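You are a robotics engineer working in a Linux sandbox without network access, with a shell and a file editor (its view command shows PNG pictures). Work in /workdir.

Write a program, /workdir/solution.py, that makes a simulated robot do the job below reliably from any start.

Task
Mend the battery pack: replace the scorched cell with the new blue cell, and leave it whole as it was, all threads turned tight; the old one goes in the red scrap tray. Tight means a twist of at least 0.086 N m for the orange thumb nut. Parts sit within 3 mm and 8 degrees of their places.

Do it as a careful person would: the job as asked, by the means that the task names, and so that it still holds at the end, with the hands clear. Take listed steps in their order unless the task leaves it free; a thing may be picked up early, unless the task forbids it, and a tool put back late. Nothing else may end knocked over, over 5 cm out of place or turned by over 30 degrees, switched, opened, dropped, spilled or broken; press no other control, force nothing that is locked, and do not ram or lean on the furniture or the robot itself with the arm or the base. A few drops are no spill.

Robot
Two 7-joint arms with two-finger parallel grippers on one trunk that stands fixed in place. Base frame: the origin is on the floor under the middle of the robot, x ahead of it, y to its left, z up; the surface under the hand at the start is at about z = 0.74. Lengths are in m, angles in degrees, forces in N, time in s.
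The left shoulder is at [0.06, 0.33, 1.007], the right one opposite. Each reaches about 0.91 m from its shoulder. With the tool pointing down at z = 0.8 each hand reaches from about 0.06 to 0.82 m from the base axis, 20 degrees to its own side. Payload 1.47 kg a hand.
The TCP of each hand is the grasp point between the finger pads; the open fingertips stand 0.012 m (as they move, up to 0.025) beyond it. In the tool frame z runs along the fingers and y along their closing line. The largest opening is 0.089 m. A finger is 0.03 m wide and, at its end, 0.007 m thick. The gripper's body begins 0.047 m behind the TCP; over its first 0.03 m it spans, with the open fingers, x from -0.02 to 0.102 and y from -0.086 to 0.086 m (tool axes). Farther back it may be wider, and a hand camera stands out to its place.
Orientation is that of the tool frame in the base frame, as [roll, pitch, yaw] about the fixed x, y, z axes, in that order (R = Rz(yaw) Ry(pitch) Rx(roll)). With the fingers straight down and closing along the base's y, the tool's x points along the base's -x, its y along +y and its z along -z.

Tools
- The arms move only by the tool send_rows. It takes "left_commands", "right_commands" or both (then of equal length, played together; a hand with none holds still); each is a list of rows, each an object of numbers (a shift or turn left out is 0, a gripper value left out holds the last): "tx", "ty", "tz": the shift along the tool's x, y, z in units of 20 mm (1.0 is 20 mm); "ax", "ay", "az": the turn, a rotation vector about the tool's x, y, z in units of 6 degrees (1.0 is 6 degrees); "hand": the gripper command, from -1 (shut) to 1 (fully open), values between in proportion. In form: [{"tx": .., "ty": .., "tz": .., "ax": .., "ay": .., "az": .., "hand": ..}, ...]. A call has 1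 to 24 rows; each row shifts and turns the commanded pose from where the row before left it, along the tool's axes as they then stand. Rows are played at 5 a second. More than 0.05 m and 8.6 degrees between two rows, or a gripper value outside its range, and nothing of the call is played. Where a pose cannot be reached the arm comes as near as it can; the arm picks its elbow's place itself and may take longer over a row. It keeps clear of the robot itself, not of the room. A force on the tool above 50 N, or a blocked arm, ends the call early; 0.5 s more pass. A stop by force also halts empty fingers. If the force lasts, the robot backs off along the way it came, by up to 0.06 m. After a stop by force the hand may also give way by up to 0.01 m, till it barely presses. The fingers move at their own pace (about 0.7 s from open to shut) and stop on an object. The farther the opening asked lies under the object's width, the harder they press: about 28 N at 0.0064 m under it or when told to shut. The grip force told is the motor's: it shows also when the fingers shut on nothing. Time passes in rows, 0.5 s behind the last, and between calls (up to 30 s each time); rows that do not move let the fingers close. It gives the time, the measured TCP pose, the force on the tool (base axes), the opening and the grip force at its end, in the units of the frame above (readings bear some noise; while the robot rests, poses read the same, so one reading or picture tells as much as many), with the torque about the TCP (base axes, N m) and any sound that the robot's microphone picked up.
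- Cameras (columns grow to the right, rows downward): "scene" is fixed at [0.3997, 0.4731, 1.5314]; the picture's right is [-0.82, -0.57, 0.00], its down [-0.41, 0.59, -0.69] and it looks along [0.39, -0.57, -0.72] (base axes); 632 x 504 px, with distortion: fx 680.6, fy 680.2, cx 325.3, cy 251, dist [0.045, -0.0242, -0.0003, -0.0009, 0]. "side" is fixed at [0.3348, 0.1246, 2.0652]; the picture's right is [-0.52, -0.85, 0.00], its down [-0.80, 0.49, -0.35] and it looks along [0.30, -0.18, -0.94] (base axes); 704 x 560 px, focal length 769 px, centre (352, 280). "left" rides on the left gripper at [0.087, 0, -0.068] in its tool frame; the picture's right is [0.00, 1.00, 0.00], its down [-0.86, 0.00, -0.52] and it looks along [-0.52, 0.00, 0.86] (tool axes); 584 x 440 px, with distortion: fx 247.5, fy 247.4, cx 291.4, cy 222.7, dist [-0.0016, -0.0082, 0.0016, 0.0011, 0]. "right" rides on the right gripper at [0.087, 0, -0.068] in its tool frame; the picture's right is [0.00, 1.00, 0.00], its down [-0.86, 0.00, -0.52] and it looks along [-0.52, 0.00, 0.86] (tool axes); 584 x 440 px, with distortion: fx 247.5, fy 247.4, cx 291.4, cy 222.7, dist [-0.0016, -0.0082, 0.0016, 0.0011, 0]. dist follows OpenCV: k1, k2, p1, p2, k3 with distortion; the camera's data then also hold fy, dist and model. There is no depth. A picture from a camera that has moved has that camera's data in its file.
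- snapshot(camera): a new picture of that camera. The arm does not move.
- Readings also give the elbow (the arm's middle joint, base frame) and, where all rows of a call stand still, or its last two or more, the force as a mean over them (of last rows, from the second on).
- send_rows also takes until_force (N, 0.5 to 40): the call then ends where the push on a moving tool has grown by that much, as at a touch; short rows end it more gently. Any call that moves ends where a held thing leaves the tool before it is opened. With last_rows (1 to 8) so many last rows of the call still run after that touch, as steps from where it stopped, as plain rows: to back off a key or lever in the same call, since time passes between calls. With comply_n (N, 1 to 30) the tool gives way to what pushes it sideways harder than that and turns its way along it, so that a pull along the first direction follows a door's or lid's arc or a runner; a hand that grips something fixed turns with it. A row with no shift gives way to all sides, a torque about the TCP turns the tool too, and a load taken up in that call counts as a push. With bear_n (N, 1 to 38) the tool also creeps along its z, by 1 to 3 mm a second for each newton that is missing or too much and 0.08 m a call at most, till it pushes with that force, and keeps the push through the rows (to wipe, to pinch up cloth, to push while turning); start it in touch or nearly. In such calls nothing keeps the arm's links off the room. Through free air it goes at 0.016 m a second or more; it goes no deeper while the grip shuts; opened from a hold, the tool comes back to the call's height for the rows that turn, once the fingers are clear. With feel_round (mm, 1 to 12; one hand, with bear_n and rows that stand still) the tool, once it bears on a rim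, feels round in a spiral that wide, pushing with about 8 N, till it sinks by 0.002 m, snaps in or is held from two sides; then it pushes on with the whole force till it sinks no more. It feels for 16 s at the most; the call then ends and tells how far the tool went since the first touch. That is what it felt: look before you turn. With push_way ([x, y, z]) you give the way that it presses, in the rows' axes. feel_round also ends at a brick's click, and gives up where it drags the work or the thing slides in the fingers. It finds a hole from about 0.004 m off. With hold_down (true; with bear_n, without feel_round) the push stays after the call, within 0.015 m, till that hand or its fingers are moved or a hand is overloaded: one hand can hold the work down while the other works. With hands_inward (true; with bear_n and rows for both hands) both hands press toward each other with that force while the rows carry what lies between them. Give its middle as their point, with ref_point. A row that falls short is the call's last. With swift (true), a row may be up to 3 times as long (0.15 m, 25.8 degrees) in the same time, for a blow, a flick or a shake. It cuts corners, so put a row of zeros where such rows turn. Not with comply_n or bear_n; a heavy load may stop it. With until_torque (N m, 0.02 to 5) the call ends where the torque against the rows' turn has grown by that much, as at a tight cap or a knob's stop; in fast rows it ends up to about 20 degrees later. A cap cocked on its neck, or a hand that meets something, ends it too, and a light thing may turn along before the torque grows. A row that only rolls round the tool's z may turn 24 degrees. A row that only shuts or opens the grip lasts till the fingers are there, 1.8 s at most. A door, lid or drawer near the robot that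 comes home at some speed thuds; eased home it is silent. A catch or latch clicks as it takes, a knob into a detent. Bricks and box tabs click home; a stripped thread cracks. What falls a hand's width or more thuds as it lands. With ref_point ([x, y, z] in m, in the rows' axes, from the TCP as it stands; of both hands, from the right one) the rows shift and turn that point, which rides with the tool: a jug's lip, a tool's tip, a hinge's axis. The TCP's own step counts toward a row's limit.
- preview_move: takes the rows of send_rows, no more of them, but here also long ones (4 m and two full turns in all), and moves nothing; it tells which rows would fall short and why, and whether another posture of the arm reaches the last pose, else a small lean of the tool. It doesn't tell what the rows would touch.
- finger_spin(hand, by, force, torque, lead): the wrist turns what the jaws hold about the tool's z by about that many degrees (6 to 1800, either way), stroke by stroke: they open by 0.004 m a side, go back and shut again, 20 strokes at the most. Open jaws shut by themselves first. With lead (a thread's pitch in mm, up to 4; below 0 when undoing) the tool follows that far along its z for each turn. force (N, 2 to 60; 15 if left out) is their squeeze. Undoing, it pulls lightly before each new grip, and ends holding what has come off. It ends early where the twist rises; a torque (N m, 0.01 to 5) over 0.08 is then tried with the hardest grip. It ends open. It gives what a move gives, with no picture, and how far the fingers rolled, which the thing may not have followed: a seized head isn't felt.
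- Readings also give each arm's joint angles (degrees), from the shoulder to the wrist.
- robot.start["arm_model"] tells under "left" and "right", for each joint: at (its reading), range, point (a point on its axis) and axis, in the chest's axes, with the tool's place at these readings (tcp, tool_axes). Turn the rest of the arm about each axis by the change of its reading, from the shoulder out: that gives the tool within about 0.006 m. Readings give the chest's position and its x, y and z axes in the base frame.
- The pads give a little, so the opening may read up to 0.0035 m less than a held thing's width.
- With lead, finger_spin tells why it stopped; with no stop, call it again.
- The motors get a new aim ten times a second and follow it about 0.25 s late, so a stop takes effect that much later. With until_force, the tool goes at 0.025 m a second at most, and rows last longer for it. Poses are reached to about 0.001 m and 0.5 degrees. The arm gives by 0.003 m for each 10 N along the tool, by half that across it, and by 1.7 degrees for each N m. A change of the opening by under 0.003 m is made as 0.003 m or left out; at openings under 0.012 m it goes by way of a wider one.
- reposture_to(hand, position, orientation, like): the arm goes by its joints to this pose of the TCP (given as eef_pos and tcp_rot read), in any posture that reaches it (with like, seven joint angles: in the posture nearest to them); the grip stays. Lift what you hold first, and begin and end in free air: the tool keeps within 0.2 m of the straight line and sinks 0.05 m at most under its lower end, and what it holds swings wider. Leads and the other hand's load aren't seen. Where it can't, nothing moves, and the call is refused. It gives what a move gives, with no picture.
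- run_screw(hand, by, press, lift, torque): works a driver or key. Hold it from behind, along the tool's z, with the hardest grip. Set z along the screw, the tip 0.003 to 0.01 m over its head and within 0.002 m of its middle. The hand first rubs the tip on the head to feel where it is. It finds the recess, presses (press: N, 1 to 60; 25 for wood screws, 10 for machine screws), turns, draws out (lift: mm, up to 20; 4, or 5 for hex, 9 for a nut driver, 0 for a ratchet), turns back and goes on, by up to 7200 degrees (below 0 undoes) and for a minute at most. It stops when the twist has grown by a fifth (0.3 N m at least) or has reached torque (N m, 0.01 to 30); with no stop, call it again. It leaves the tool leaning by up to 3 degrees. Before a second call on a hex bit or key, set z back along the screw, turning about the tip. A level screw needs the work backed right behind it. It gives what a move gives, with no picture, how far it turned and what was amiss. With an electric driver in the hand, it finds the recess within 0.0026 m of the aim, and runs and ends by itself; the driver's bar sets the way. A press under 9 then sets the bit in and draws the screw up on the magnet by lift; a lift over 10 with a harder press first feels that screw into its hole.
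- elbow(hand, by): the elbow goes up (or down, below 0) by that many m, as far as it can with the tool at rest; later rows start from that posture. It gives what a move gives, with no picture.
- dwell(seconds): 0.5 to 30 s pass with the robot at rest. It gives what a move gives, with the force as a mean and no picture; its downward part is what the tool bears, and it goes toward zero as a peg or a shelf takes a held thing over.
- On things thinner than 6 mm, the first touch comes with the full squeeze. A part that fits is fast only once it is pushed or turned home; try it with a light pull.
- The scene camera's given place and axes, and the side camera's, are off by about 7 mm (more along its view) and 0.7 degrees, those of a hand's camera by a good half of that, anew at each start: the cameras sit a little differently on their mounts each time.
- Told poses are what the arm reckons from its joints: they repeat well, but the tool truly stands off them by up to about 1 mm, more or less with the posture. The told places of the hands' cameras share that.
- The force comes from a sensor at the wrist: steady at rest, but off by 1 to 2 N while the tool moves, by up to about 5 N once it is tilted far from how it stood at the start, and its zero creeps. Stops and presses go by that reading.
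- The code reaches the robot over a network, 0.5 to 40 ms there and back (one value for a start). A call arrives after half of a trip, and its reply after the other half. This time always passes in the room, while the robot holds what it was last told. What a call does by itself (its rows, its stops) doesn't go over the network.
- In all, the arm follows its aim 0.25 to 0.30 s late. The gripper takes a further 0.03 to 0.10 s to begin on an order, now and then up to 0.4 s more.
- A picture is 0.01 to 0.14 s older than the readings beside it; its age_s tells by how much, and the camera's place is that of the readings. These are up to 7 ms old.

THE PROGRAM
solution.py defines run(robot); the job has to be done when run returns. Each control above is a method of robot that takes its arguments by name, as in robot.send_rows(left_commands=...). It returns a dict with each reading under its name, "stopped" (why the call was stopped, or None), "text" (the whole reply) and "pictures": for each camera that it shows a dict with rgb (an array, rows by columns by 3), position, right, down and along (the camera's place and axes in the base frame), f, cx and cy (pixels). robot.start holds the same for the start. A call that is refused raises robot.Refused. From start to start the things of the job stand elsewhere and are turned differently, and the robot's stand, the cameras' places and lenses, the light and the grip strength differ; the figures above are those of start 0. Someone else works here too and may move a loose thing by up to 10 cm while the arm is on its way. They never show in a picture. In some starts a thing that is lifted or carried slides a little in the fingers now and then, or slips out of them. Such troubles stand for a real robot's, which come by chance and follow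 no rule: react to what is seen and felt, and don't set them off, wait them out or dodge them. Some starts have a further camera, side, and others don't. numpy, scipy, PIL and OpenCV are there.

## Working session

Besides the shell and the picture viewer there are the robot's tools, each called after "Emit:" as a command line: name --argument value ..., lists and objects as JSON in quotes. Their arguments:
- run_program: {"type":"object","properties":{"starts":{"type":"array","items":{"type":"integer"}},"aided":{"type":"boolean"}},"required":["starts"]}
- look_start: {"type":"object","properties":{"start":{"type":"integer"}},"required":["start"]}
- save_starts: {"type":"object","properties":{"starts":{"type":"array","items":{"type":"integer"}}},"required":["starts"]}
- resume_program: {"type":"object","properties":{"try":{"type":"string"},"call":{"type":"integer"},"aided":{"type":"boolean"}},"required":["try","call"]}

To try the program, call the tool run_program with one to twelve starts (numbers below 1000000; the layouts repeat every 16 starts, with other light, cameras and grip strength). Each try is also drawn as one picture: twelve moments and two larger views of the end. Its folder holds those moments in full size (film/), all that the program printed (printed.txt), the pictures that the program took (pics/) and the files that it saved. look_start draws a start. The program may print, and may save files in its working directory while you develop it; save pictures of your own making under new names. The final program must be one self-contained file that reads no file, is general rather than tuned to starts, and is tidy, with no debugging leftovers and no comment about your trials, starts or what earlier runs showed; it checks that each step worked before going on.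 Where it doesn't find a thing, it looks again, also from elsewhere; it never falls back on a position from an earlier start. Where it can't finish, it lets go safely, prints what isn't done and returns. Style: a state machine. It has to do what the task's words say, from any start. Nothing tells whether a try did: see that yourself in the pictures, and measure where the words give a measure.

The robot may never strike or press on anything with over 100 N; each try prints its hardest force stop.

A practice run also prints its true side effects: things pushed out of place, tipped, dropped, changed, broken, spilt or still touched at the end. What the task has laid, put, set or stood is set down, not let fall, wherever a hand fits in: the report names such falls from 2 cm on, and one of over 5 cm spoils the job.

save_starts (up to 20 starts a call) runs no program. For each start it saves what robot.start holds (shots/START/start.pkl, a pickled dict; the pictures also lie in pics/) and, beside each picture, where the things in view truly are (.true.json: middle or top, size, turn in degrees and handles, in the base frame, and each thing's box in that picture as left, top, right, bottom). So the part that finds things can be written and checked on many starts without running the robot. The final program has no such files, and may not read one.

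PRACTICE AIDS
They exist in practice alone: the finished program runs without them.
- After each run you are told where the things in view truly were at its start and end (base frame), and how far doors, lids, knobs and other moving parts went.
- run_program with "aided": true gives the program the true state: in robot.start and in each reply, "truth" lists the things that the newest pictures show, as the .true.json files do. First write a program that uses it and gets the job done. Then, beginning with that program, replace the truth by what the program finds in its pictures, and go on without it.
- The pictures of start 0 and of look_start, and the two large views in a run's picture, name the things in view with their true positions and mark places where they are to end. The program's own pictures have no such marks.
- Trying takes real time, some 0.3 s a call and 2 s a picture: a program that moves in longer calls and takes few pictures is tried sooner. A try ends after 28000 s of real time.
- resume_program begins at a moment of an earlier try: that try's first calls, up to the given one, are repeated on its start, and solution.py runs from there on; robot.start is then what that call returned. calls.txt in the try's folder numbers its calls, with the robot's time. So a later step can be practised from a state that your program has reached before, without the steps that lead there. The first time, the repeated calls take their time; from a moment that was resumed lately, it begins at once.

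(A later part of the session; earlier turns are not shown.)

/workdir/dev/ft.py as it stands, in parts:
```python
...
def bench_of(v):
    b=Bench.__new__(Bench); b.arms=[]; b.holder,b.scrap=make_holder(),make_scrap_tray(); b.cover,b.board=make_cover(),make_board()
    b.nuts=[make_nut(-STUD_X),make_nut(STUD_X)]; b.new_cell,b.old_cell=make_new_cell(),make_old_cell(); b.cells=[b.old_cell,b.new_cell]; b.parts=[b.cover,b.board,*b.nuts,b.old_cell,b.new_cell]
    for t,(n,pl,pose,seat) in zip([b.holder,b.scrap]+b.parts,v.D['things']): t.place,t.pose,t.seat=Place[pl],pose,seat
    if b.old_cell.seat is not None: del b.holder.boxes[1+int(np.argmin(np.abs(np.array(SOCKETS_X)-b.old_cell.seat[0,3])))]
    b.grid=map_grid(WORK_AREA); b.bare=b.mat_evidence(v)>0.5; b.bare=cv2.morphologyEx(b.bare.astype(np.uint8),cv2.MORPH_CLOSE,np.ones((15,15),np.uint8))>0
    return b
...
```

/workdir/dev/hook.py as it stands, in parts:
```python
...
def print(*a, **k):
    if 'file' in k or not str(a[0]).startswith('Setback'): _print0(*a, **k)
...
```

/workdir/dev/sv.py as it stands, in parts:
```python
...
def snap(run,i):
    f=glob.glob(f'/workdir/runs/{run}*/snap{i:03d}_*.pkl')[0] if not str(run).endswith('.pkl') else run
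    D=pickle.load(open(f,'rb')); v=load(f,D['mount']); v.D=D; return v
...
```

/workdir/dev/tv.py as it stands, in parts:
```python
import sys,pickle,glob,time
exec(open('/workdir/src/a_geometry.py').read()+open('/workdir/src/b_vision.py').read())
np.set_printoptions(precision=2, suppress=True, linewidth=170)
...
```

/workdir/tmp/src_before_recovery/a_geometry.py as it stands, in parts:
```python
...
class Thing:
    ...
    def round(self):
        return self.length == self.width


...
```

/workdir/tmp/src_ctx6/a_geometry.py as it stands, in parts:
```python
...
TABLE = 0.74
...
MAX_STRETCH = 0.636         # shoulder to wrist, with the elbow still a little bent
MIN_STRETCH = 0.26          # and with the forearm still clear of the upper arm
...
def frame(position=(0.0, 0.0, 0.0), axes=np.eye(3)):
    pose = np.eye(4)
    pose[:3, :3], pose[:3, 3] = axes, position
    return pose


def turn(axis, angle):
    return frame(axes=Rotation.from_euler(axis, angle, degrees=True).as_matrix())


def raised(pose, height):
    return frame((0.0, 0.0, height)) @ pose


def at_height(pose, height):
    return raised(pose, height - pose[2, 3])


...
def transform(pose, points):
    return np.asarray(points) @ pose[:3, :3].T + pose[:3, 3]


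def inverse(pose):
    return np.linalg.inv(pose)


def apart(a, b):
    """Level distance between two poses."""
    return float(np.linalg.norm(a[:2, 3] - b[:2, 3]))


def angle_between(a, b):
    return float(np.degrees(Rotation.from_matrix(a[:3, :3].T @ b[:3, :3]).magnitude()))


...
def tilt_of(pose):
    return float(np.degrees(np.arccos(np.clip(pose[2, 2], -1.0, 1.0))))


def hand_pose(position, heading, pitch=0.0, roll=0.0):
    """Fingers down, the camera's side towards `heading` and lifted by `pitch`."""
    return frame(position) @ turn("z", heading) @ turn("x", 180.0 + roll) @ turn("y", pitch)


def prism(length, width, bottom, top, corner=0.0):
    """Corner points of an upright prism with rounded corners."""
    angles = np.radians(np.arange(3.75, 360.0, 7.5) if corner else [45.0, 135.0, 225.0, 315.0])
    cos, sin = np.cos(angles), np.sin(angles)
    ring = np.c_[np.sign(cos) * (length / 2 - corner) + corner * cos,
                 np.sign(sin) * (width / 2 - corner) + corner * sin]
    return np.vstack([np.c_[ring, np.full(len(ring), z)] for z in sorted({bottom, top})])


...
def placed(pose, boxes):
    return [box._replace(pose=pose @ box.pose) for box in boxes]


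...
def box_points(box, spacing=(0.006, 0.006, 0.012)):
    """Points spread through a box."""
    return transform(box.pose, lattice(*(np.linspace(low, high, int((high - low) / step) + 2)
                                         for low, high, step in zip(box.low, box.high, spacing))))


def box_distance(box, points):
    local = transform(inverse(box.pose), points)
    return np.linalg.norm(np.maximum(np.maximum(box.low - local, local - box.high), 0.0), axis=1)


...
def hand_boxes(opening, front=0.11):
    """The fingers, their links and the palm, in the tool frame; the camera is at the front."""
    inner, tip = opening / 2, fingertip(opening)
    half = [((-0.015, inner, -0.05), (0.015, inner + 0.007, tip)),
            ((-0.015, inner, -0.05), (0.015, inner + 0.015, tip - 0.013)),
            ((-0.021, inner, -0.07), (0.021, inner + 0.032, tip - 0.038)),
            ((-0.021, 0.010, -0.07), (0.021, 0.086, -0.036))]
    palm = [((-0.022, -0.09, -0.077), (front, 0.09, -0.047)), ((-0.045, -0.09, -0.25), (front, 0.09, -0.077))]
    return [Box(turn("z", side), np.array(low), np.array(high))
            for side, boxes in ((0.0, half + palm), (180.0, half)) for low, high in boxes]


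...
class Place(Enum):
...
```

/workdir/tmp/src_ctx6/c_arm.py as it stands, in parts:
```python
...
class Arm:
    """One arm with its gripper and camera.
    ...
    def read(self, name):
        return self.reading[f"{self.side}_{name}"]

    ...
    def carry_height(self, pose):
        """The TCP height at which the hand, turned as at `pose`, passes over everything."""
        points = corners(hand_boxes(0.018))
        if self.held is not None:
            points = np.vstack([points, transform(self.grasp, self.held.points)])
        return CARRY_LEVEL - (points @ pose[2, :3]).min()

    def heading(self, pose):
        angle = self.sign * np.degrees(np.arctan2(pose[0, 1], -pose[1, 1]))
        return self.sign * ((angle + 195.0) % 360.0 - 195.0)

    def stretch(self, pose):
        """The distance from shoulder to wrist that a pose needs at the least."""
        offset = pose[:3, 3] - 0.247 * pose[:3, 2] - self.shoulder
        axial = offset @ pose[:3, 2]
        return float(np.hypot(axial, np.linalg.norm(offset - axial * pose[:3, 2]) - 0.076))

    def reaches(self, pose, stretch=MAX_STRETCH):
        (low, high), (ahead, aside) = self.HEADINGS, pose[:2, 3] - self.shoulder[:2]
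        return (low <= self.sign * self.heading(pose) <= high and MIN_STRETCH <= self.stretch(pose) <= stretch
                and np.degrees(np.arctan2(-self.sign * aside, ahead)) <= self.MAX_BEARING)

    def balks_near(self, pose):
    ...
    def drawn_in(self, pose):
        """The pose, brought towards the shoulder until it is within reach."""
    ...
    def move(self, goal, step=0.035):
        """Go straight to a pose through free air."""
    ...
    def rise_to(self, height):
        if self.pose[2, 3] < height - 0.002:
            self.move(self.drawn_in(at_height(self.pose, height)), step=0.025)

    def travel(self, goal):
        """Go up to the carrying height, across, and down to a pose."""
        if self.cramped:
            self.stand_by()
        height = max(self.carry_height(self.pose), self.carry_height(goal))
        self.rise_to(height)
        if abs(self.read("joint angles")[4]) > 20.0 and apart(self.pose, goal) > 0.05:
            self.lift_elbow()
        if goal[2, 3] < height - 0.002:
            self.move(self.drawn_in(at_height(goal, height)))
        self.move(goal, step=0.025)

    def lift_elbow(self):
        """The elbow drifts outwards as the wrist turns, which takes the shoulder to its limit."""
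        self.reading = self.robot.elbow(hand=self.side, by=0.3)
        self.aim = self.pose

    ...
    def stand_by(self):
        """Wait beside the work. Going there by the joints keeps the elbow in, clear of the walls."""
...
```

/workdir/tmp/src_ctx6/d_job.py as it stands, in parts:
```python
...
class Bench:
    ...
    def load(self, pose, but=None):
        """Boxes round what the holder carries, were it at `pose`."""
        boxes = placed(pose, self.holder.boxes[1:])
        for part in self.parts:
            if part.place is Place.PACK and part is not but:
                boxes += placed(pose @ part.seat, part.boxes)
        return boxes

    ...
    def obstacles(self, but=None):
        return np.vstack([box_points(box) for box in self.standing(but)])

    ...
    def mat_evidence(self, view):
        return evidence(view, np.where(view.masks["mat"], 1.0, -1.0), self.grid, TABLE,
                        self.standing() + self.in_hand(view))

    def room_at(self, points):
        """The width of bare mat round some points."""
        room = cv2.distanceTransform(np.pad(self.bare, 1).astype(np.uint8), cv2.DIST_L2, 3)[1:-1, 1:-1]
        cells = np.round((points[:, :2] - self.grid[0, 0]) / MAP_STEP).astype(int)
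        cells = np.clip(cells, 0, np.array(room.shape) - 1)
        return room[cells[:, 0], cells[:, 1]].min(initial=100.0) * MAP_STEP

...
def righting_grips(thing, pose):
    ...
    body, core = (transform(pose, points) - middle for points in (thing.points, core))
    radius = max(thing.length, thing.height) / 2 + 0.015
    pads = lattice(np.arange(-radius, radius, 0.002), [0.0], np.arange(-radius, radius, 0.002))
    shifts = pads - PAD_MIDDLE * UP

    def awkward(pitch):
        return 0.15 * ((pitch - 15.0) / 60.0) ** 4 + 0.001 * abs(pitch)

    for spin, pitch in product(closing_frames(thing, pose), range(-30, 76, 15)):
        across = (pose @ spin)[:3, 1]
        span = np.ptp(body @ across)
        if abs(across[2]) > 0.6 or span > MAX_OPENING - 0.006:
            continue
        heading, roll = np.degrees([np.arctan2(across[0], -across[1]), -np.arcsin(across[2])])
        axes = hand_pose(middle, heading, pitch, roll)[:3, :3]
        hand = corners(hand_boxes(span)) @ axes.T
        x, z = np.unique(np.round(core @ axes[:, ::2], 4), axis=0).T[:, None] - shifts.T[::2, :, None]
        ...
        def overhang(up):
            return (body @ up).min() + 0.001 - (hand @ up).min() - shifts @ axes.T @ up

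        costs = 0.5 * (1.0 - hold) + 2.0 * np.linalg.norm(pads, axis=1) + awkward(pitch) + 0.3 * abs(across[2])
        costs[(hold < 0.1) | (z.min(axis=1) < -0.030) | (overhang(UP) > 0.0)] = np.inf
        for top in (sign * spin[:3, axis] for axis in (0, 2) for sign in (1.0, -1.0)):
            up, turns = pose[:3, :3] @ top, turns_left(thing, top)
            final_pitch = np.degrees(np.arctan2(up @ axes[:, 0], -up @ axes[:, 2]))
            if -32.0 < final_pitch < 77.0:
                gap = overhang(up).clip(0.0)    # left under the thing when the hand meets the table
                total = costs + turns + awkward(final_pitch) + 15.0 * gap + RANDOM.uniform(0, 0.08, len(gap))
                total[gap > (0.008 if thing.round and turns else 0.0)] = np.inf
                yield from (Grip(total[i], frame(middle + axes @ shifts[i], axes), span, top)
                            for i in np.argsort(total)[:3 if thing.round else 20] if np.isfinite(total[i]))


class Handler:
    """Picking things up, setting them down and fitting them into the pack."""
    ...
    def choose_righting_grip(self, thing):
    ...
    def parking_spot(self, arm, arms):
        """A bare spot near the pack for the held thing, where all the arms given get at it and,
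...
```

View /workdir/tmp/m.png

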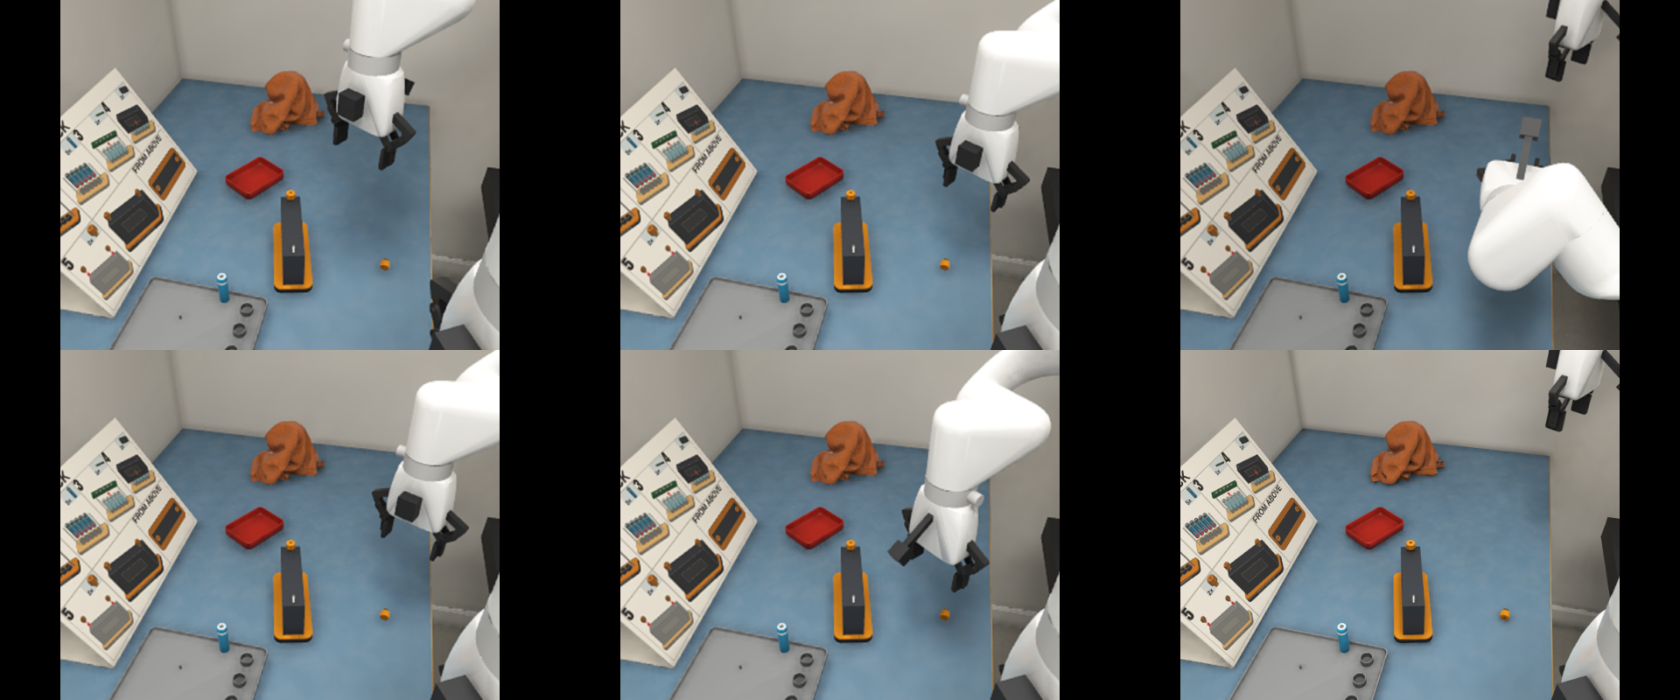

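```bash
cd /workdir; cat dev/rg.py | head -40; echo ----; cat dev/st.py | head -60; echo ----; cat dev/sv.py | head -60
```

```text
# regression: refit a thing from its true pose in all saved snaps of some runs
exec(open('/workdir/dev/sv.py').read())
name=sys.argv[1]; rows=[]
for f in sorted(sum([glob.glob(f'/workdir/runs/{r}*/snap*.pkl') for r in sys.argv[2:]],[])):
    D=pickle.load(open(f,'rb'))
    if D['held']==name or 'calibrate' in f or 'survey' in f: continue
    st=[t for t in D['things'] if t[0]==name][0]
    if st[1]!='TABLE': continue
    v=snap(f,0); T=tp(v,name)
    if T is None or apart(T,v.tool)>0.1: continue
    th=MAKE[name](); F=fit([v],th.pieces,T,ON_TABLE,reach=8)
    print(f.split('/')[-2][4:],f.split('/')[-1][4:7],'sup %.2f vis %.2f'%(F.support,F.visible),(F.pose-T)[:3,3]*1e3,end=' | ')
----
# offline survey test
import sys; args=sys.argv[1:]; sys.argv=['x']
exec(open('/workdir/dev/ft.py').read().split("if __name__=='__main__':\n    n=")[0])
for d in sorted(sum([glob.glob(f'/workdir/runs/{a}*') for a in args],[])):
    run=d.split('/')[-1]; t0=time.time()
    V=[snap(run,i) for i in range(4)]; b=bench_of(V[0]); b.holder.pose=None; used=[]
    ok=b.spot_in((used.append(i) or V[i] for i in (2,3,0,1)),b.holder); T=[tp(v,'cell holder') for v in V if tp(v,'cell holder') is not None][0]
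    out='%s holder %s %s n%d'%(run,ok,ok and np.round((b.holder.pose-T)[:2,3]*1e3),len(used))
    if run!='030_start28':
        W=[snap(run,i) for i in range(19)]; mounts={W[18].h:W[18].mount}
        for i in range(19,90):
            if len(mounts)==2: break
            try: w=snap(run,i); mounts[w.h]=w.mount
            except IndexError: break
        b=bench_of(W[18]); b.new_cell.pose=b.scrap.pose=None
        W=[w for h in ('left','right') for w in W[:18] if w.h==h]
        for w in W: w.mount=mounts.get(w.h,w.mount)
        for thing,name in ((b.new_cell,'new cell'),(b.scrap,'scrap tray')):
            used=[]; ok=b.spot_in((used.append(1) or w for w in W),thing)
            c=[np.array(t['centre'][:2]) for w in W for t in w.truth if {'new cell':'blue cell'}.get(name,name) in t['name'] and 'centre' in t]
            out+=' | %s %s %s n%d'%(name,ok,ok and '%.1f'%(1e3*min(np.linalg.norm(x-thing.pose[:2,3]) for x in c)),len(used))
    print(out,'%.0fs'%(time.time()-t0),flush=True)
----
# helpers for snaps saved by the hook
exec(open('/workdir/dev/tv.py').read().split("if __name__")[0]); exec(open('/workdir/dev/ov.py').read())
MAKE={'thumb nut':lambda:make_nut(0),'cover':make_cover,'contact board':make_board,'new cell':make_new_cell,'scorched cell':make_old_cell,'scrap tray':make_scrap_tray,'cell holder':make_holder}
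def snap(run,i):
    f=glob.glob(f'/workdir/runs/{run}*/snap{i:03d}_*.pkl')[0] if not str(run).endswith('.pkl') else run
    D=pickle.load(open(f,'rb')); v=load(f,D['mount']); v.D=D; return v
def tp(v,name,near=None):
    key={'new cell':'blue cell'}.get(name,name)
    c=[t for t in v.truth if key in t['name'] and 'foot_top_z' in t]
    if not c: return None
    near=v.tool[:3,3] if near is None else near
    t=min(c,key=lambda t:np.linalg.norm(np.array(t['centre'])-near))
    return frame((*t['centre'][:2],t['foot_top_z'][0]))@turn('z',t['yaw'])
def crop(v,c,S=8,half=25,mask=None):
    c0=v.project(np.array([c]))[0]; n=int(2*half*S)
    M=np.array([[S,0,n/2-S*c0[0]],[0,S,n/2-S*c0[1]]])
    im=cv2.warpAffine(v.image[:,:,::-1].clip(0,255).astype(np.uint8),M,(n,n),flags=cv2.INTER_CUBIC)
    if mask:
        m=cv2.warpAffine(v.masks[mask].astype(np.uint8)*255,M,(n,n),flags=cv2.INTER_LINEAR)>127
        cv2.drawContours(im,cv2.findContours(m.astype(np.uint8),cv2.RETR_LIST,cv2.CHAIN_APPROX_NONE)[0],-1,(255,0,255),1)
    return im
```

```bash
cd /workdir; cat dev/ft.py | head -50; cat dev/fk.py | head -40
```

```text
# offline finder test: python dev/ft.py <run prefix> [max groups] ; replays every group of four look_round views
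import sys,re,types
exec(open('/workdir/dev/sv.py').read()); exec(open('/workdir/src/c_arm.py').read()); exec(open('/workdir/src/d_job.py').read())
def bench_of(v):
    b=Bench.__new__(Bench); b.arms=[]; b.holder,b.scrap=make_holder(),make_scrap_tray(); b.cover,b.board=make_cover(),make_board()
    b.nuts=[make_nut(-STUD_X),make_nut(STUD_X)]; b.new_cell,b.old_cell=make_new_cell(),make_old_cell(); b.cells=[b.old_cell,b.new_cell]; b.parts=[b.cover,b.board,*b.nuts,b.old_cell,b.new_cell]
    for t,(n,pl,pose,seat) in zip([b.holder,b.scrap]+b.parts,v.D['things']): t.place,t.pose,t.seat=Place[pl],pose,seat
    if b.old_cell.seat is not None: del b.holder.boxes[1+int(np.argmin(np.abs(np.array(SOCKETS_X)-b.old_cell.seat[0,3])))]
    b.grid=map_grid(WORK_AREA); b.bare=b.mat_evidence(v)>0.5; b.bare=cv2.morphologyEx(b.bare.astype(np.uint8),cv2.MORPH_CLOSE,np.ones((15,15),np.uint8))>0
    return b
def tr(V,part,pose):
    key={'new cell':'blue cell'}.get(part.name,part.name); mid=transform(pose,(0,0,part.height/2))
    c=[t for v in V for t in v.truth if key in t['name'] and 'foot_top_z' in t]
    if not c: return 'no truth'
    t=min(c,key=lambda t:np.linalg.norm(np.array(t['centre'])-mid))
    return 'err %s tilt %.0f/%s'%(np.round((mid-t['centre'])*1e3,1),tilt_of(pose),t['tilt'])
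def groups(prefix):
    for d in sorted(glob.glob(f'/workdir/runs/{prefix}*')):
        L=[(int(m.group(1)),m.group(2)) for m in re.finditer(r'SNAP (\d+) (\S+)',open(d+'/log.txt').read())]; i=0
        while i+3<len(L):
            if 'look_round' in L[i][1] and all(L[i+k][1]==L[i][1] for k in range(4)): yield d.split('/')[-1],L[i][0],'rough' in L[i][1]; i+=4
            else: i+=1
def replay(run,i,rough):
    V=[snap(run,i+k) for k in range(4)]; b=bench_of(V[0]); part=[p for p in b.parts if p.place is Place.LOST][0]; F=Finder(b); t0=time.time()
    if rough:
        if part.seat is not None and b.seated_at(V,part) is not None: print('   SEAT shows')
        C=F.candidates(V,part,0.25); m=Silhouettes(V,part,b.standing(part))
        print(run[4:],i,part.name,'rough',' | '.join('%s a%.2f g%.2f'%(tr(V,part,p),m.agreement(p),m.agreement(p,1.5)) for p in C),'%.0fs'%(time.time()-t0)); return V,b,part,(C or [None])[0]
    key={'new cell':'blue cell'}.get(part.name,part.name); aim=np.mean([transform(v.tool,(-0.05,0,0)) for v in V],axis=0)
    c=[t for v in V for t in v.truth if key in t['name'] and 'foot_top_z' in t and np.linalg.norm(t['centre'][:2]-aim[:2])<0.05]
    start=frame(np.array(min(c,key=lambda t:np.linalg.norm(t['centre'][:2]-aim[:2]))['centre'])+0.003-part.middle) if c else frame((*aim[:2],0.75))
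    if part.seat is not None and apart(start@frame(part.middle),b.holder.pose@part.seat)<0.004 and b.seated_at(V,part) is not None: start=b.holder.pose@part.seat
    ALL.clear(); P=F.measure(V,part,start); m=Silhouettes(V,part,b.standing(part))
    print(run[4:],i,part.name,'CLOSE' if c else 'close(nothing there)',None if P is None else '%s %s a%.2f'%(F.place_of(part,P).name,tr(V,part,P),m.agreement(P)),' '.join('%d'%(100*r.support) for r in ALL),'%.0fs'%(time.time()-t0)); return V,b,part,P
ALL=[]; _f=fit
def fit(*a,**k): ALL.append(_f(*a,**k)); return ALL[-1]
if __name__=='__main__':
    n=int(sys.argv[2]) if len(sys.argv)>2 else 999; seen=Counter()
    for run,i,rough in groups(sys.argv[1]):
        seen[run]+=1
        if seen[run]<=n and (len(sys.argv)<4 or (sys.argv[3]=='r')==rough): replay(run,i,rough)
import pickle, numpy as np
from scipy.spatial.transform import Rotation as R
np.set_printoptions(precision=3,suppress=True,linewidth=200)
def fk(model,q,chest=np.array([0,0,1.007])):
    T=np.eye(4); pts=[]
    for at,p,a,qq in zip(model['at'],model['point'],model['axis'],q):
        p=np.array(p);a=np.array(a);a=a/np.linalg.norm(a)
        pts.append(T[:3,:3]@p+T[:3,3]+chest)
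        M=np.eye(4);M[:3,:3]=R.from_rotvec(a*np.radians(qq-at)).as_matrix();M[:3,3]=p-M[:3,:3]@p
        T=T@M
    tcp=T[:3,:3]@np.array(model['tcp'])+T[:3,3]+chest
    return np.array(pts),tcp
if __name__=='__main__':
    for s,q in ((7,(75,-74,-45,124,-48,114,-114)),(7,(69,-44,-50,130,-32,83,-21)),(11,(44,-41,-39,129,-25,85,-108)),(11,(-5,-29,-4,131,-2,78,-131)),(13,(49,-38,-38,131,-23,81,-73))):
        d=pickle.load(open(f'/workdir/shots/{s}/start.pkl','rb'))
        p,t=fk(d['arm_model']['right'],q); print(s,q,'elbow',p[2],p[3],'wrist',p[4],'tcp',t)
    for s in range(16):
        d=pickle.load(open(f'/workdir/shots/{s}/start.pkl','rb'))
        print(s,{k:np.round(v['position'],2).tolist() for k,v in d['pictures'].items() if k in('scene','side')},d['right_elbow'],d['left_elbow'])
```

```bash
cd /workdir; cat > tmp/a.py <<'E'
import re,glob,numpy as np
from scipy.spatial.transform import Rotation as R
seen=set()
for f in sorted(glob.glob('/workdir/runs/0[23]*/log.txt')):
    for l in open(f):
        m=re.match(r'#\d+ t\d+ ([lr]) (\S+) n\d+ \[(.*?)\] \[(.*?)\].*q=([-\d,]+)',l)
        if not m: continue
        p=np.array(eval(m[3]));A=R.from_euler('xyz',eval(m[4]),degrees=True).as_matrix();q=eval(m[5])
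        pitch=np.degrees(np.arctan2(A[2,0],-A[2,2]))
        if abs(pitch)<28 or p[2]>0.83 or 'look_round' in m[2]: continue
        s=1 if m[1]=='l' else -1; S=np.array([.06,.33*s,1.007]); o=p-0.247*A[:,2]-S
        h=np.degrees(np.arctan2(A[0,1],-A[1,1])); b=np.degrees(np.arctan2(o[1],o[0]))
        key=(f,round(pitch/10),round(h/15))
        if key in seen: continue
        seen.add(key)
        w=o.copy()
        for _ in range(3):
            D=np.linalg.norm(w); sl=np.arcsin(-w[2]/D)+np.arccos(np.clip((D*D+.351**2-.297**2)/(2*D*.351),-1,1))+np.radians(12.6)
            fo=np.r_[np.cos(sl)*w[:2]/np.linalg.norm(w[:2]),-np.sin(sl)]; lo=fo@A
            w=o-0.076*(A[:,:2]@lo[:2])/np.linalg.norm(lo[:2])
        print(f[14:25],m[1],p.round(2),'pitch %.0f h %.0f h-b %.0f'%(pitch,h,(h-b+180)%360-180),'q',q,'est %.0f %.0f'%(np.degrees(np.arccos(lo[2])),np.degrees(np.arctan2(lo[1],lo[0]))), 'LEANT' if 'leant' in l else '')
E
python tmp/a.py
```

```text
027_start22 r [ 0.46 -0.17  0.8 ] pitch 60 h 140 h-b 138 q (127, -79, -107, 100, -21, 83, -112) est 92 158 
027_start22 r [ 0.4  -0.12  0.79] pitch -29 h 150 h-b 100 q (113, 13, -71, 149, -42, 23, -68) est 32 57 
027_start22 r [ 0.4  -0.12  0.8 ] pitch 60 h -22 h-b -85 q (-38, -64, 109, 157, 3, 7, 96) est 58 -157 
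027_start22 l [ 0.41 -0.11  0.8 ] pitch 60 h -83 h-b -48 q (25, 26, 18, 126, 122, 35, -161) est 41 -157 
028_start17 l [ 0.36 -0.05  0.82] pitch -30 h 133 h-b -173 q (-39, -57, 96, 140, 101, 41, 121) est 14 -149 
028_start21 r [ 0.61 -0.08  0.8 ] pitch -30 h -82 h-b -95 q (35, 32, -19, 108, 64, 41, 48) est 35 -54 
028_start21 r [ 0.61 -0.1   0.81] pitch 60 h 101 h-b 100 q (18, 44, -17, 96, 80, 76, -153) est 68 151 
028_start21 r [ 0.62 -0.07  0.83] pitch -30 h -85 h-b -99 q (26, 34, -11, 97, 49, 49, 68) est 47 -73 
028_start22 r [ 0.46 -0.09  0.8 ] pitch 45 h 50 h-b 31 q (-6, 13, 34, 140, 136, 16, -158) est 22 150 
028_start22 r [ 0.46 -0.09  0.79] pitch 45 h 50 h-b 32 q (-6, 14, 33, 140, 137, 18, -160) est 24 151 
028_start22 r [ 0.47 -0.25  0.8 ] pitch 45 h 155 h-b 154 q (-10, 35, 12, 100, 12, 85, -157) est 87 162 
028_start22 r [ 0.47 -0.26  0.78] pitch 45 h 154 h-b 154 q (-10, 38, 12, 99, 11, 84, -157) est 86 163 
031_start30 l [ 0.51 -0.    0.8 ] pitch 60 h -42 h-b -10 q (35, 22, 0, 130, 167, 33, -173) est 33 -173 
031_start30 l [0.45 0.15 0.81] pitch -29 h -150 h-b -110 q (49, 5, -18, 144, -58, 28, -66) est 30 -65 
032_start28 r [ 0.51 -0.04  0.8 ] pitch 75 h -6 h-b -62 q (-61, -95, 111, 109, 176, -11, -70) est 66 -164 
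032_start28 r [ 0.51 -0.04  0.79] pitch 75 h -6 h-b -62 q (-62, -95, 112, 108, 176, -11, -69) est 66 -164 
032_start28 l [ 0.51 -0.05  0.8 ] pitch 45 h -38 h-b 10 q (-93, -40, 134, 133, -4, -26, 20) est 16 124 
032_start28 l [ 0.52 -0.04  0.77] pitch 45 h -37 h-b 9 q (-97, -45, 137, 131, -4, -29, 22) est 17 129 
032_start28 l [0.43 0.   0.8 ] pitch 45 h 90 h-b 143 q (-81, -78, 104, 81, 34, 94, 112) est 91 152 
032_start28 r [ 0.43 -0.    0.8 ] pitch 75 h 90 h-b 76 q (15, 29, 2, 133, 102, 69, -163) est 71 163 
032_start28 r [ 0.43 -0.    0.79] pitch 75 h 89 h-b 75 q (15, 31, 2, 132, 103, 69, -163) est 70 164 
032_start31 l [ 0.39 -0.07  0.8 ] pitch 75 h -96 h-b -72 q (21, 31, 6, 130, 104, 66, -162) est 69 -162 
032_start31 l [ 0.39 -0.07  0.77] pitch 75 h -96 h-b -73 q (21, 35, 6, 128, 104, 66, -164) est 70 -164 
```

```bash
cd /workdir; python - <<'E'
import re
def sub(f,a,b):
    s=open(f).read(); assert s.count(a)==1,(f,a,s.count(a)); open(f,'w').write(s.replace(a,b))
sub('src/a_geometry.py','''    palm = [((-0.022, -0.09, -0.077), (front, 0.09, -0.047)), ((-0.045, -0.09, -0.25), (front, 0.09, -0.077))]''',
'''    palm = [((-0.022, -0.09, -0.077), (front, 0.09, -0.047)),
            ((-0.060, -0.09, -0.25), (front, 0.09, -0.077))]''')
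sub('src/c_arm.py','''    def stretch(self, pose):
        """The distance from shoulder to wrist that a pose needs at the least."""
        offset = pose[:3, 3] - 0.247 * pose[:3, 2] - self.shoulder
        axial = offset @ pose[:3, 2]
        return float(np.hypot(axial, np.linalg.norm(offset - axial * pose[:3, 2]) - 0.076))

    def reaches(self, pose, stretch=MAX_STRETCH):
        (low, high), (ahead, aside) = self.HEADINGS, pose[:2, 3] - self.shoulder[:2]
        return (low <= self.sign * self.heading(pose) <= high and MIN_STRETCH <= self.stretch(pose) <= stretch
                and np.degrees(np.arctan2(-self.sign * aside, ahead)) <= self.MAX_BEARING)
''','''    def to_wrist(self, pose):
        return transform(pose, (0.0, 0.0, -0.247)) - self.shoulder

    def stretch(self, pose):
        """The distance from shoulder to wrist that a pose needs at the least."""
        x, y, z = self.to_wrist(pose) @ pose[:3, :3]
        return float(np.hypot(np.hypot(x, y) - 0.076, z))

    def reaches(self, pose, stretch=MAX_STRETCH):
        """A slanting hand has to point across the arm, or the wrist locks and the elbow swings."""
        (low, high), (ahead, aside) = self.HEADINGS, pose[:2, 3] - self.shoulder[:2]
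        outwards, fingers = self.to_wrist(pose)[:2], pose[:2, 2]
        across = abs(outwards @ fingers) < 0.8 * np.linalg.norm(outwards) * np.linalg.norm(fingers)
        return (low <= self.sign * self.heading(pose) <= high
                and MIN_STRETCH <= self.stretch(pose) <= stretch
                and np.degrees(np.arctan2(-self.sign * aside, ahead)) <= self.MAX_BEARING
                and (across or not slants(pose)))
''')
sub('src/c_arm.py','''        """Go up to the carrying height, across, and down to a pose."""
        if self.cramped:
            self.stand_by()
        height = max(self.carry_height(self.pose), self.carry_height(goal))
        self.rise_to(height)
        if abs(self.read("joint angles")[4]) > 20.0 and apart(self.pose, goal) > 0.05:
            self.lift_elbow()
        if goal[2, 3] < height - 0.002:
''','''        """Go up to the carrying height, across with the fingers down, and down to a pose."""
        if self.cramped:
            self.stand_by()
        start = self.pose
        far = apart(start, goal) > 0.05
        upright = [hand_pose(pose[:3, 3], self.heading(pose)) for pose in (start, goal)
                   if slants(pose) and (far or angle_between(start, goal) > 20.0)]
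        height = max(self.carry_height(pose) for pose in (start, *upright, goal))
        self.rise_to(height)
        for pose in upright:
            self.move(self.drawn_in(at_height(pose, max(height, pose[2, 3]))))
        if far and abs(self.read("joint angles")[4]) > 20.0:
            self.lift_elbow()
        if goal[2, 3] < height - 0.002:
''')
sub('src/a_geometry.py','''def prism(''','''def slants(tool):
    return tilt_of(tool) < 155.0


def prism(''')
sub('src/d_job.py','range(-30, 76, 15)','range(-30, 61, 15)')
sub('src/d_job.py','if -32.0 < final_pitch < 77.0:','if -33.0 < final_pitch < 65.0:')
E
cat > dev/ps.py <<'E'
# plan-level simulation of righting: python dev/ps.py <run> <snap> <thing> <n>
import sys; args=sys.argv[1:]; sys.argv=['x']
exec(open('/workdir/dev/ft.py').read().split("if __name__=='__main__':\n    n=")[0])
def full_bench(run,i):
    S=pickle.load(open('/workdir/shots/%s/start.pkl'%run.split('start')[-1],'rb'))
    v=snap(run,i); b=bench_of(v); robot=types.SimpleNamespace(start=S)
    b.arms=[Arm(robot,'left'),Arm(robot,'right')]
    W=[snap(run,k) for k in range(19)]; b0=bench_of(W[18]); b0.new_cell.pose=b0.scrap.pose=None
    b.bare=np.zeros_like(b.bare)
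    for w in W[:18]: b.bare|=b0.mat_evidence(w)>0.5
    b.bare=cv2.morphologyEx(b.bare.astype(np.uint8),cv2.MORPH_CLOSE,np.ones((3,3)))>0
    return b
def pitch_of(t): return np.degrees(np.arctan2(t[2,0],-t[2,2]))
def simulate(b,thing,pose):
    H=Handler(b); out=[]
    for k in range(6):
        thing.pose,thing.place=pose,Place.ASKEW
        try:
            arm,g=H.choose_righting_grip(thing)
            arm.held,arm.grasp,arm.top,arm.span=thing,inverse(g.tool)@pose,g.top,g.span; thing.place=Place.HAND
            out.append('%s[s%.0f p%.0f c%.2f'%(arm.side[0],g.span*1e3,pitch_of(g.tool),g.cost))
            try: pose=H.parking_spot(arm,[arm])
            finally: arm.held=None
            out[-1]+='>p%.0f (%.2f %.2f)]'%(pitch_of(pose@inverse(arm.grasp)),*pose[:2,3])
        except Setback as e: return False,out+[str(e)[-32:]]
        if g.top[2]>0.5: return True,out
    return False,out
if __name__=='__main__':
    run,i,name,n=args[0],int(args[1]),args[2],int(args[3]); b=full_bench(run,i)
    thing={'nut':b.nuts[0],'cover':b.cover,'board':b.board,'cell':b.new_cell}[name]; rng=np.random.default_rng(int(args[4]) if len(args)>4 else 0); good=0
    lies={'nut':[turn('x',90),turn('x',90),turn('x',180)],'cell':[turn('x',90)]*5+[turn('x',180)],'cover':[turn('x',90),turn('x',90),turn('y',90),turn('x',180)],'board':[turn('x',180),turn('x',180),turn('x',90)]}[name]
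    for k in range(n):
        thing.place=Place.LOST; obs=b.obstacles(thing)
        while True:
            pose=frame((*(b.holder.pose[:2,3]+rng.normal(0,1,2)*(0.1,0.15)+(-0.06,0)),0))@turn('z',rng.uniform(-180,180))@lies[rng.integers(len(lies))]@frame(-thing.middle)
            pose=raised(pose,TABLE-transform(pose,thing.points)[:,2].min()); box=placed(pose,thing.boxes)[0]
            if box_distance(box,obs).min()>0.003 and b.room_at(box_points(box))>0 and pose[0,3]<0.75: break
        t0=time.time(); ok,out=simulate(b,thing,pose); good+=ok
        print('ok ' if ok else 'BAD',pose[:2,3].round(2),'gap %.0f tilt %.0f'%(box_distance(box,obs).min()*1e3,tilt_of(pose)),' '.join(out),'%.0fs'%(time.time()-t0),flush=True)
    print(good,'of',n)
E
(python dev/ps.py 032_start31 24 nut 14 > tmp/s1.txt 2>&1 &) ; python dev/ps.py 032_start29 60 cell 14 > tmp/s2.txt 2>&1; sleep 5; cat tmp/s1.txt tmp/s2.txt | cut -c1-220
```

```text
ok  [ 0.53 -0.1 ] gap 6 tilt 90 l[s19 p60 c1.29>p60 (0.35 0.06)] r[s18 p60 c0.56>p-30 (0.42 -0.16)] 1s
ok  [0.45 0.  ] gap 49 tilt 90 l[s19 p0 c1.03>p-0 (0.43 0.03)] l[s18 p60 c0.53>p-30 (0.42 0.03)] 0s
ok  [ 0.6  -0.18] gap 15 tilt 90 r[s18 p45 c1.34>p45 (0.42 -0.17)] r[s18 p60 c0.57>p-30 (0.42 -0.16)] 1s
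ok  [ 0.52 -0.41] gap 152 tilt 180 r[s18 p60 c1.64>p-30 (0.42 -0.15)] r[s18 p60 c0.52>p-30 (0.42 -0.16)] 0s
ok  [ 0.38 -0.18] gap 162 tilt 90 r[s19 p0 c1.01>p0 (0.41 -0.15)] r[s18 p60 c0.52>p-30 (0.42 -0.16)] 0s
ok  [0.56 0.08] gap 55 tilt 90 l[s18 p60 c0.55>p-30 (0.42 0.03)] 0s
ok  [ 0.64 -0.16] gap 17 tilt 90 r[s18 p-15 c1.07>p-15 (0.43 -0.17)] r[s18 p60 c0.53>p-30 (0.42 -0.16)] 0s
ok  [ 0.52 -0.19] gap 32 tilt 90 r[s18 p-15 c1.11>p-15 (0.42 -0.15)] r[s18 p60 c0.54>p-30 (0.42 -0.16)] 0s
ok  [ 0.47 -0.03] gap 45 tilt 180 l[s18 p60 c1.64>p-30 (0.42 0.02)] l[s18 p60 c0.52>p-30 (0.42 0.03)] 0s
ok  [0.49 0.03] gap 9 tilt 90 r[s19 p45 c1.19>p45 (0.43 -0.11)] l[s18 p60 c0.55>p-30 (0.42 0.03)] 1s
ok  [ 0.54 -0.17] gap 6 tilt 90 r[s18 p-15 c1.09>p-15 (0.42 -0.15)] r[s18 p60 c0.51>p-30 (0.42 -0.16)] 0s
ok  [ 0.64 -0.01] gap 36 tilt 180 r[s18 p0 c2.23>p0 (0.42 -0.16)] r[s18 p60 c1.65>p-30 (0.42 -0.15)] r[s18 p60 c0.56>p-30 (0.42 -0.16)] 1s
ok  [ 0.58 -0.26] gap 68 tilt 180 l[s18 p60 c1.66>p-30 (0.42 0.02)] l[s18 p60 c0.52>p-30 (0.42 0.03)] 0s
ok  [0.56 0.04] gap 8 tilt 180 r[s18 p60 c1.67>p-30 (0.42 -0.15)] r[s18 p60 c0.53>p-30 (0.42 -0.16)] 0s
14 of 14
ok  [ 0.57 -0.07] gap 12 tilt 90 r[s18 p-15 c1.17>p-15 (0.37 -0.06)] r[s18 p-30 c0.52>p60 (0.38 -0.06)] 1s
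ok  [ 0.49 -0.32] gap 121 tilt 90 r[s18 p60 c0.54>p-30 (0.38 -0.06)] 0s
ok  [ 0.33 -0.07] gap 46 tilt 90 r[s64 p0 c1.01>p0 (0.37 -0.04)] r[s18 p60 c0.54>p-30 (0.38 -0.06)] 0s
ok  [ 0.59 -0.02] gap 4 tilt 90 r[s18 p0 c1.02>p-0 (0.43 -0.10)] r[s18 p-30 c0.53>p60 (0.38 -0.06)] 1s
ok  [0.46 0.17] gap 17 tilt 90 l[s18 p15 c1.15>p15 (0.37 -0.10)] l[s18 p-30 c0.54>p60 (0.40 0.35)] 1s
ok  [0.64 0.2 ] gap 17 tilt 90 l[s18 p0 c1.02>p0 (0.37 -0.10)] l[s18 p-30 c0.51>p60 (0.40 0.35)] 1s
BAD [ 0.55 -0.13] gap 16 tilt 180 l[s18 p60 c1.32 om on the table for the new cell 2s
ok  [ 0.46 -0.14] gap 52 tilt 90 r[s18 p-30 c0.54>p60 (0.38 -0.06)] 0s
ok  [0.64 0.13] gap 13 tilt 90 l[s18 p-30 c0.53>p60 (0.40 0.35)] 0s
ok  [0.5  0.19] gap 37 tilt 90 r[s64 p15 c1.06>p15 (0.40 -0.09)] r[s18 p-30 c0.54>p60 (0.38 -0.06)] 1s
ok  [0.38 0.13] gap 10 tilt 90 l[s18 p-15 c1.19>p-15 (0.37 -0.10)] l[s18 p-30 c0.53>p60 (0.40 0.35)] 1s
ok  [0.41 0.28] gap 5 tilt 90 l[s18 p0 c1.03>p-0 (0.37 -0.03)] r[s18 p-30 c0.51>p60 (0.38 -0.06)] 1s
ok  [ 0.63 -0.03] gap 32 tilt 90 r[s64 p0 c1.01>p-0 (0.40 -0.09)] r[s18 p-30 c0.52>p60 (0.38 -0.06)] 0s
ok  [ 0.32 -0.16] gap 119 tilt 90 r[s64 p0 c1.01>p0 (0.37 -0.04)] r[s18 p-30 c0.53>p60 (0.38 -0.06)] 0s
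13 of 14
```

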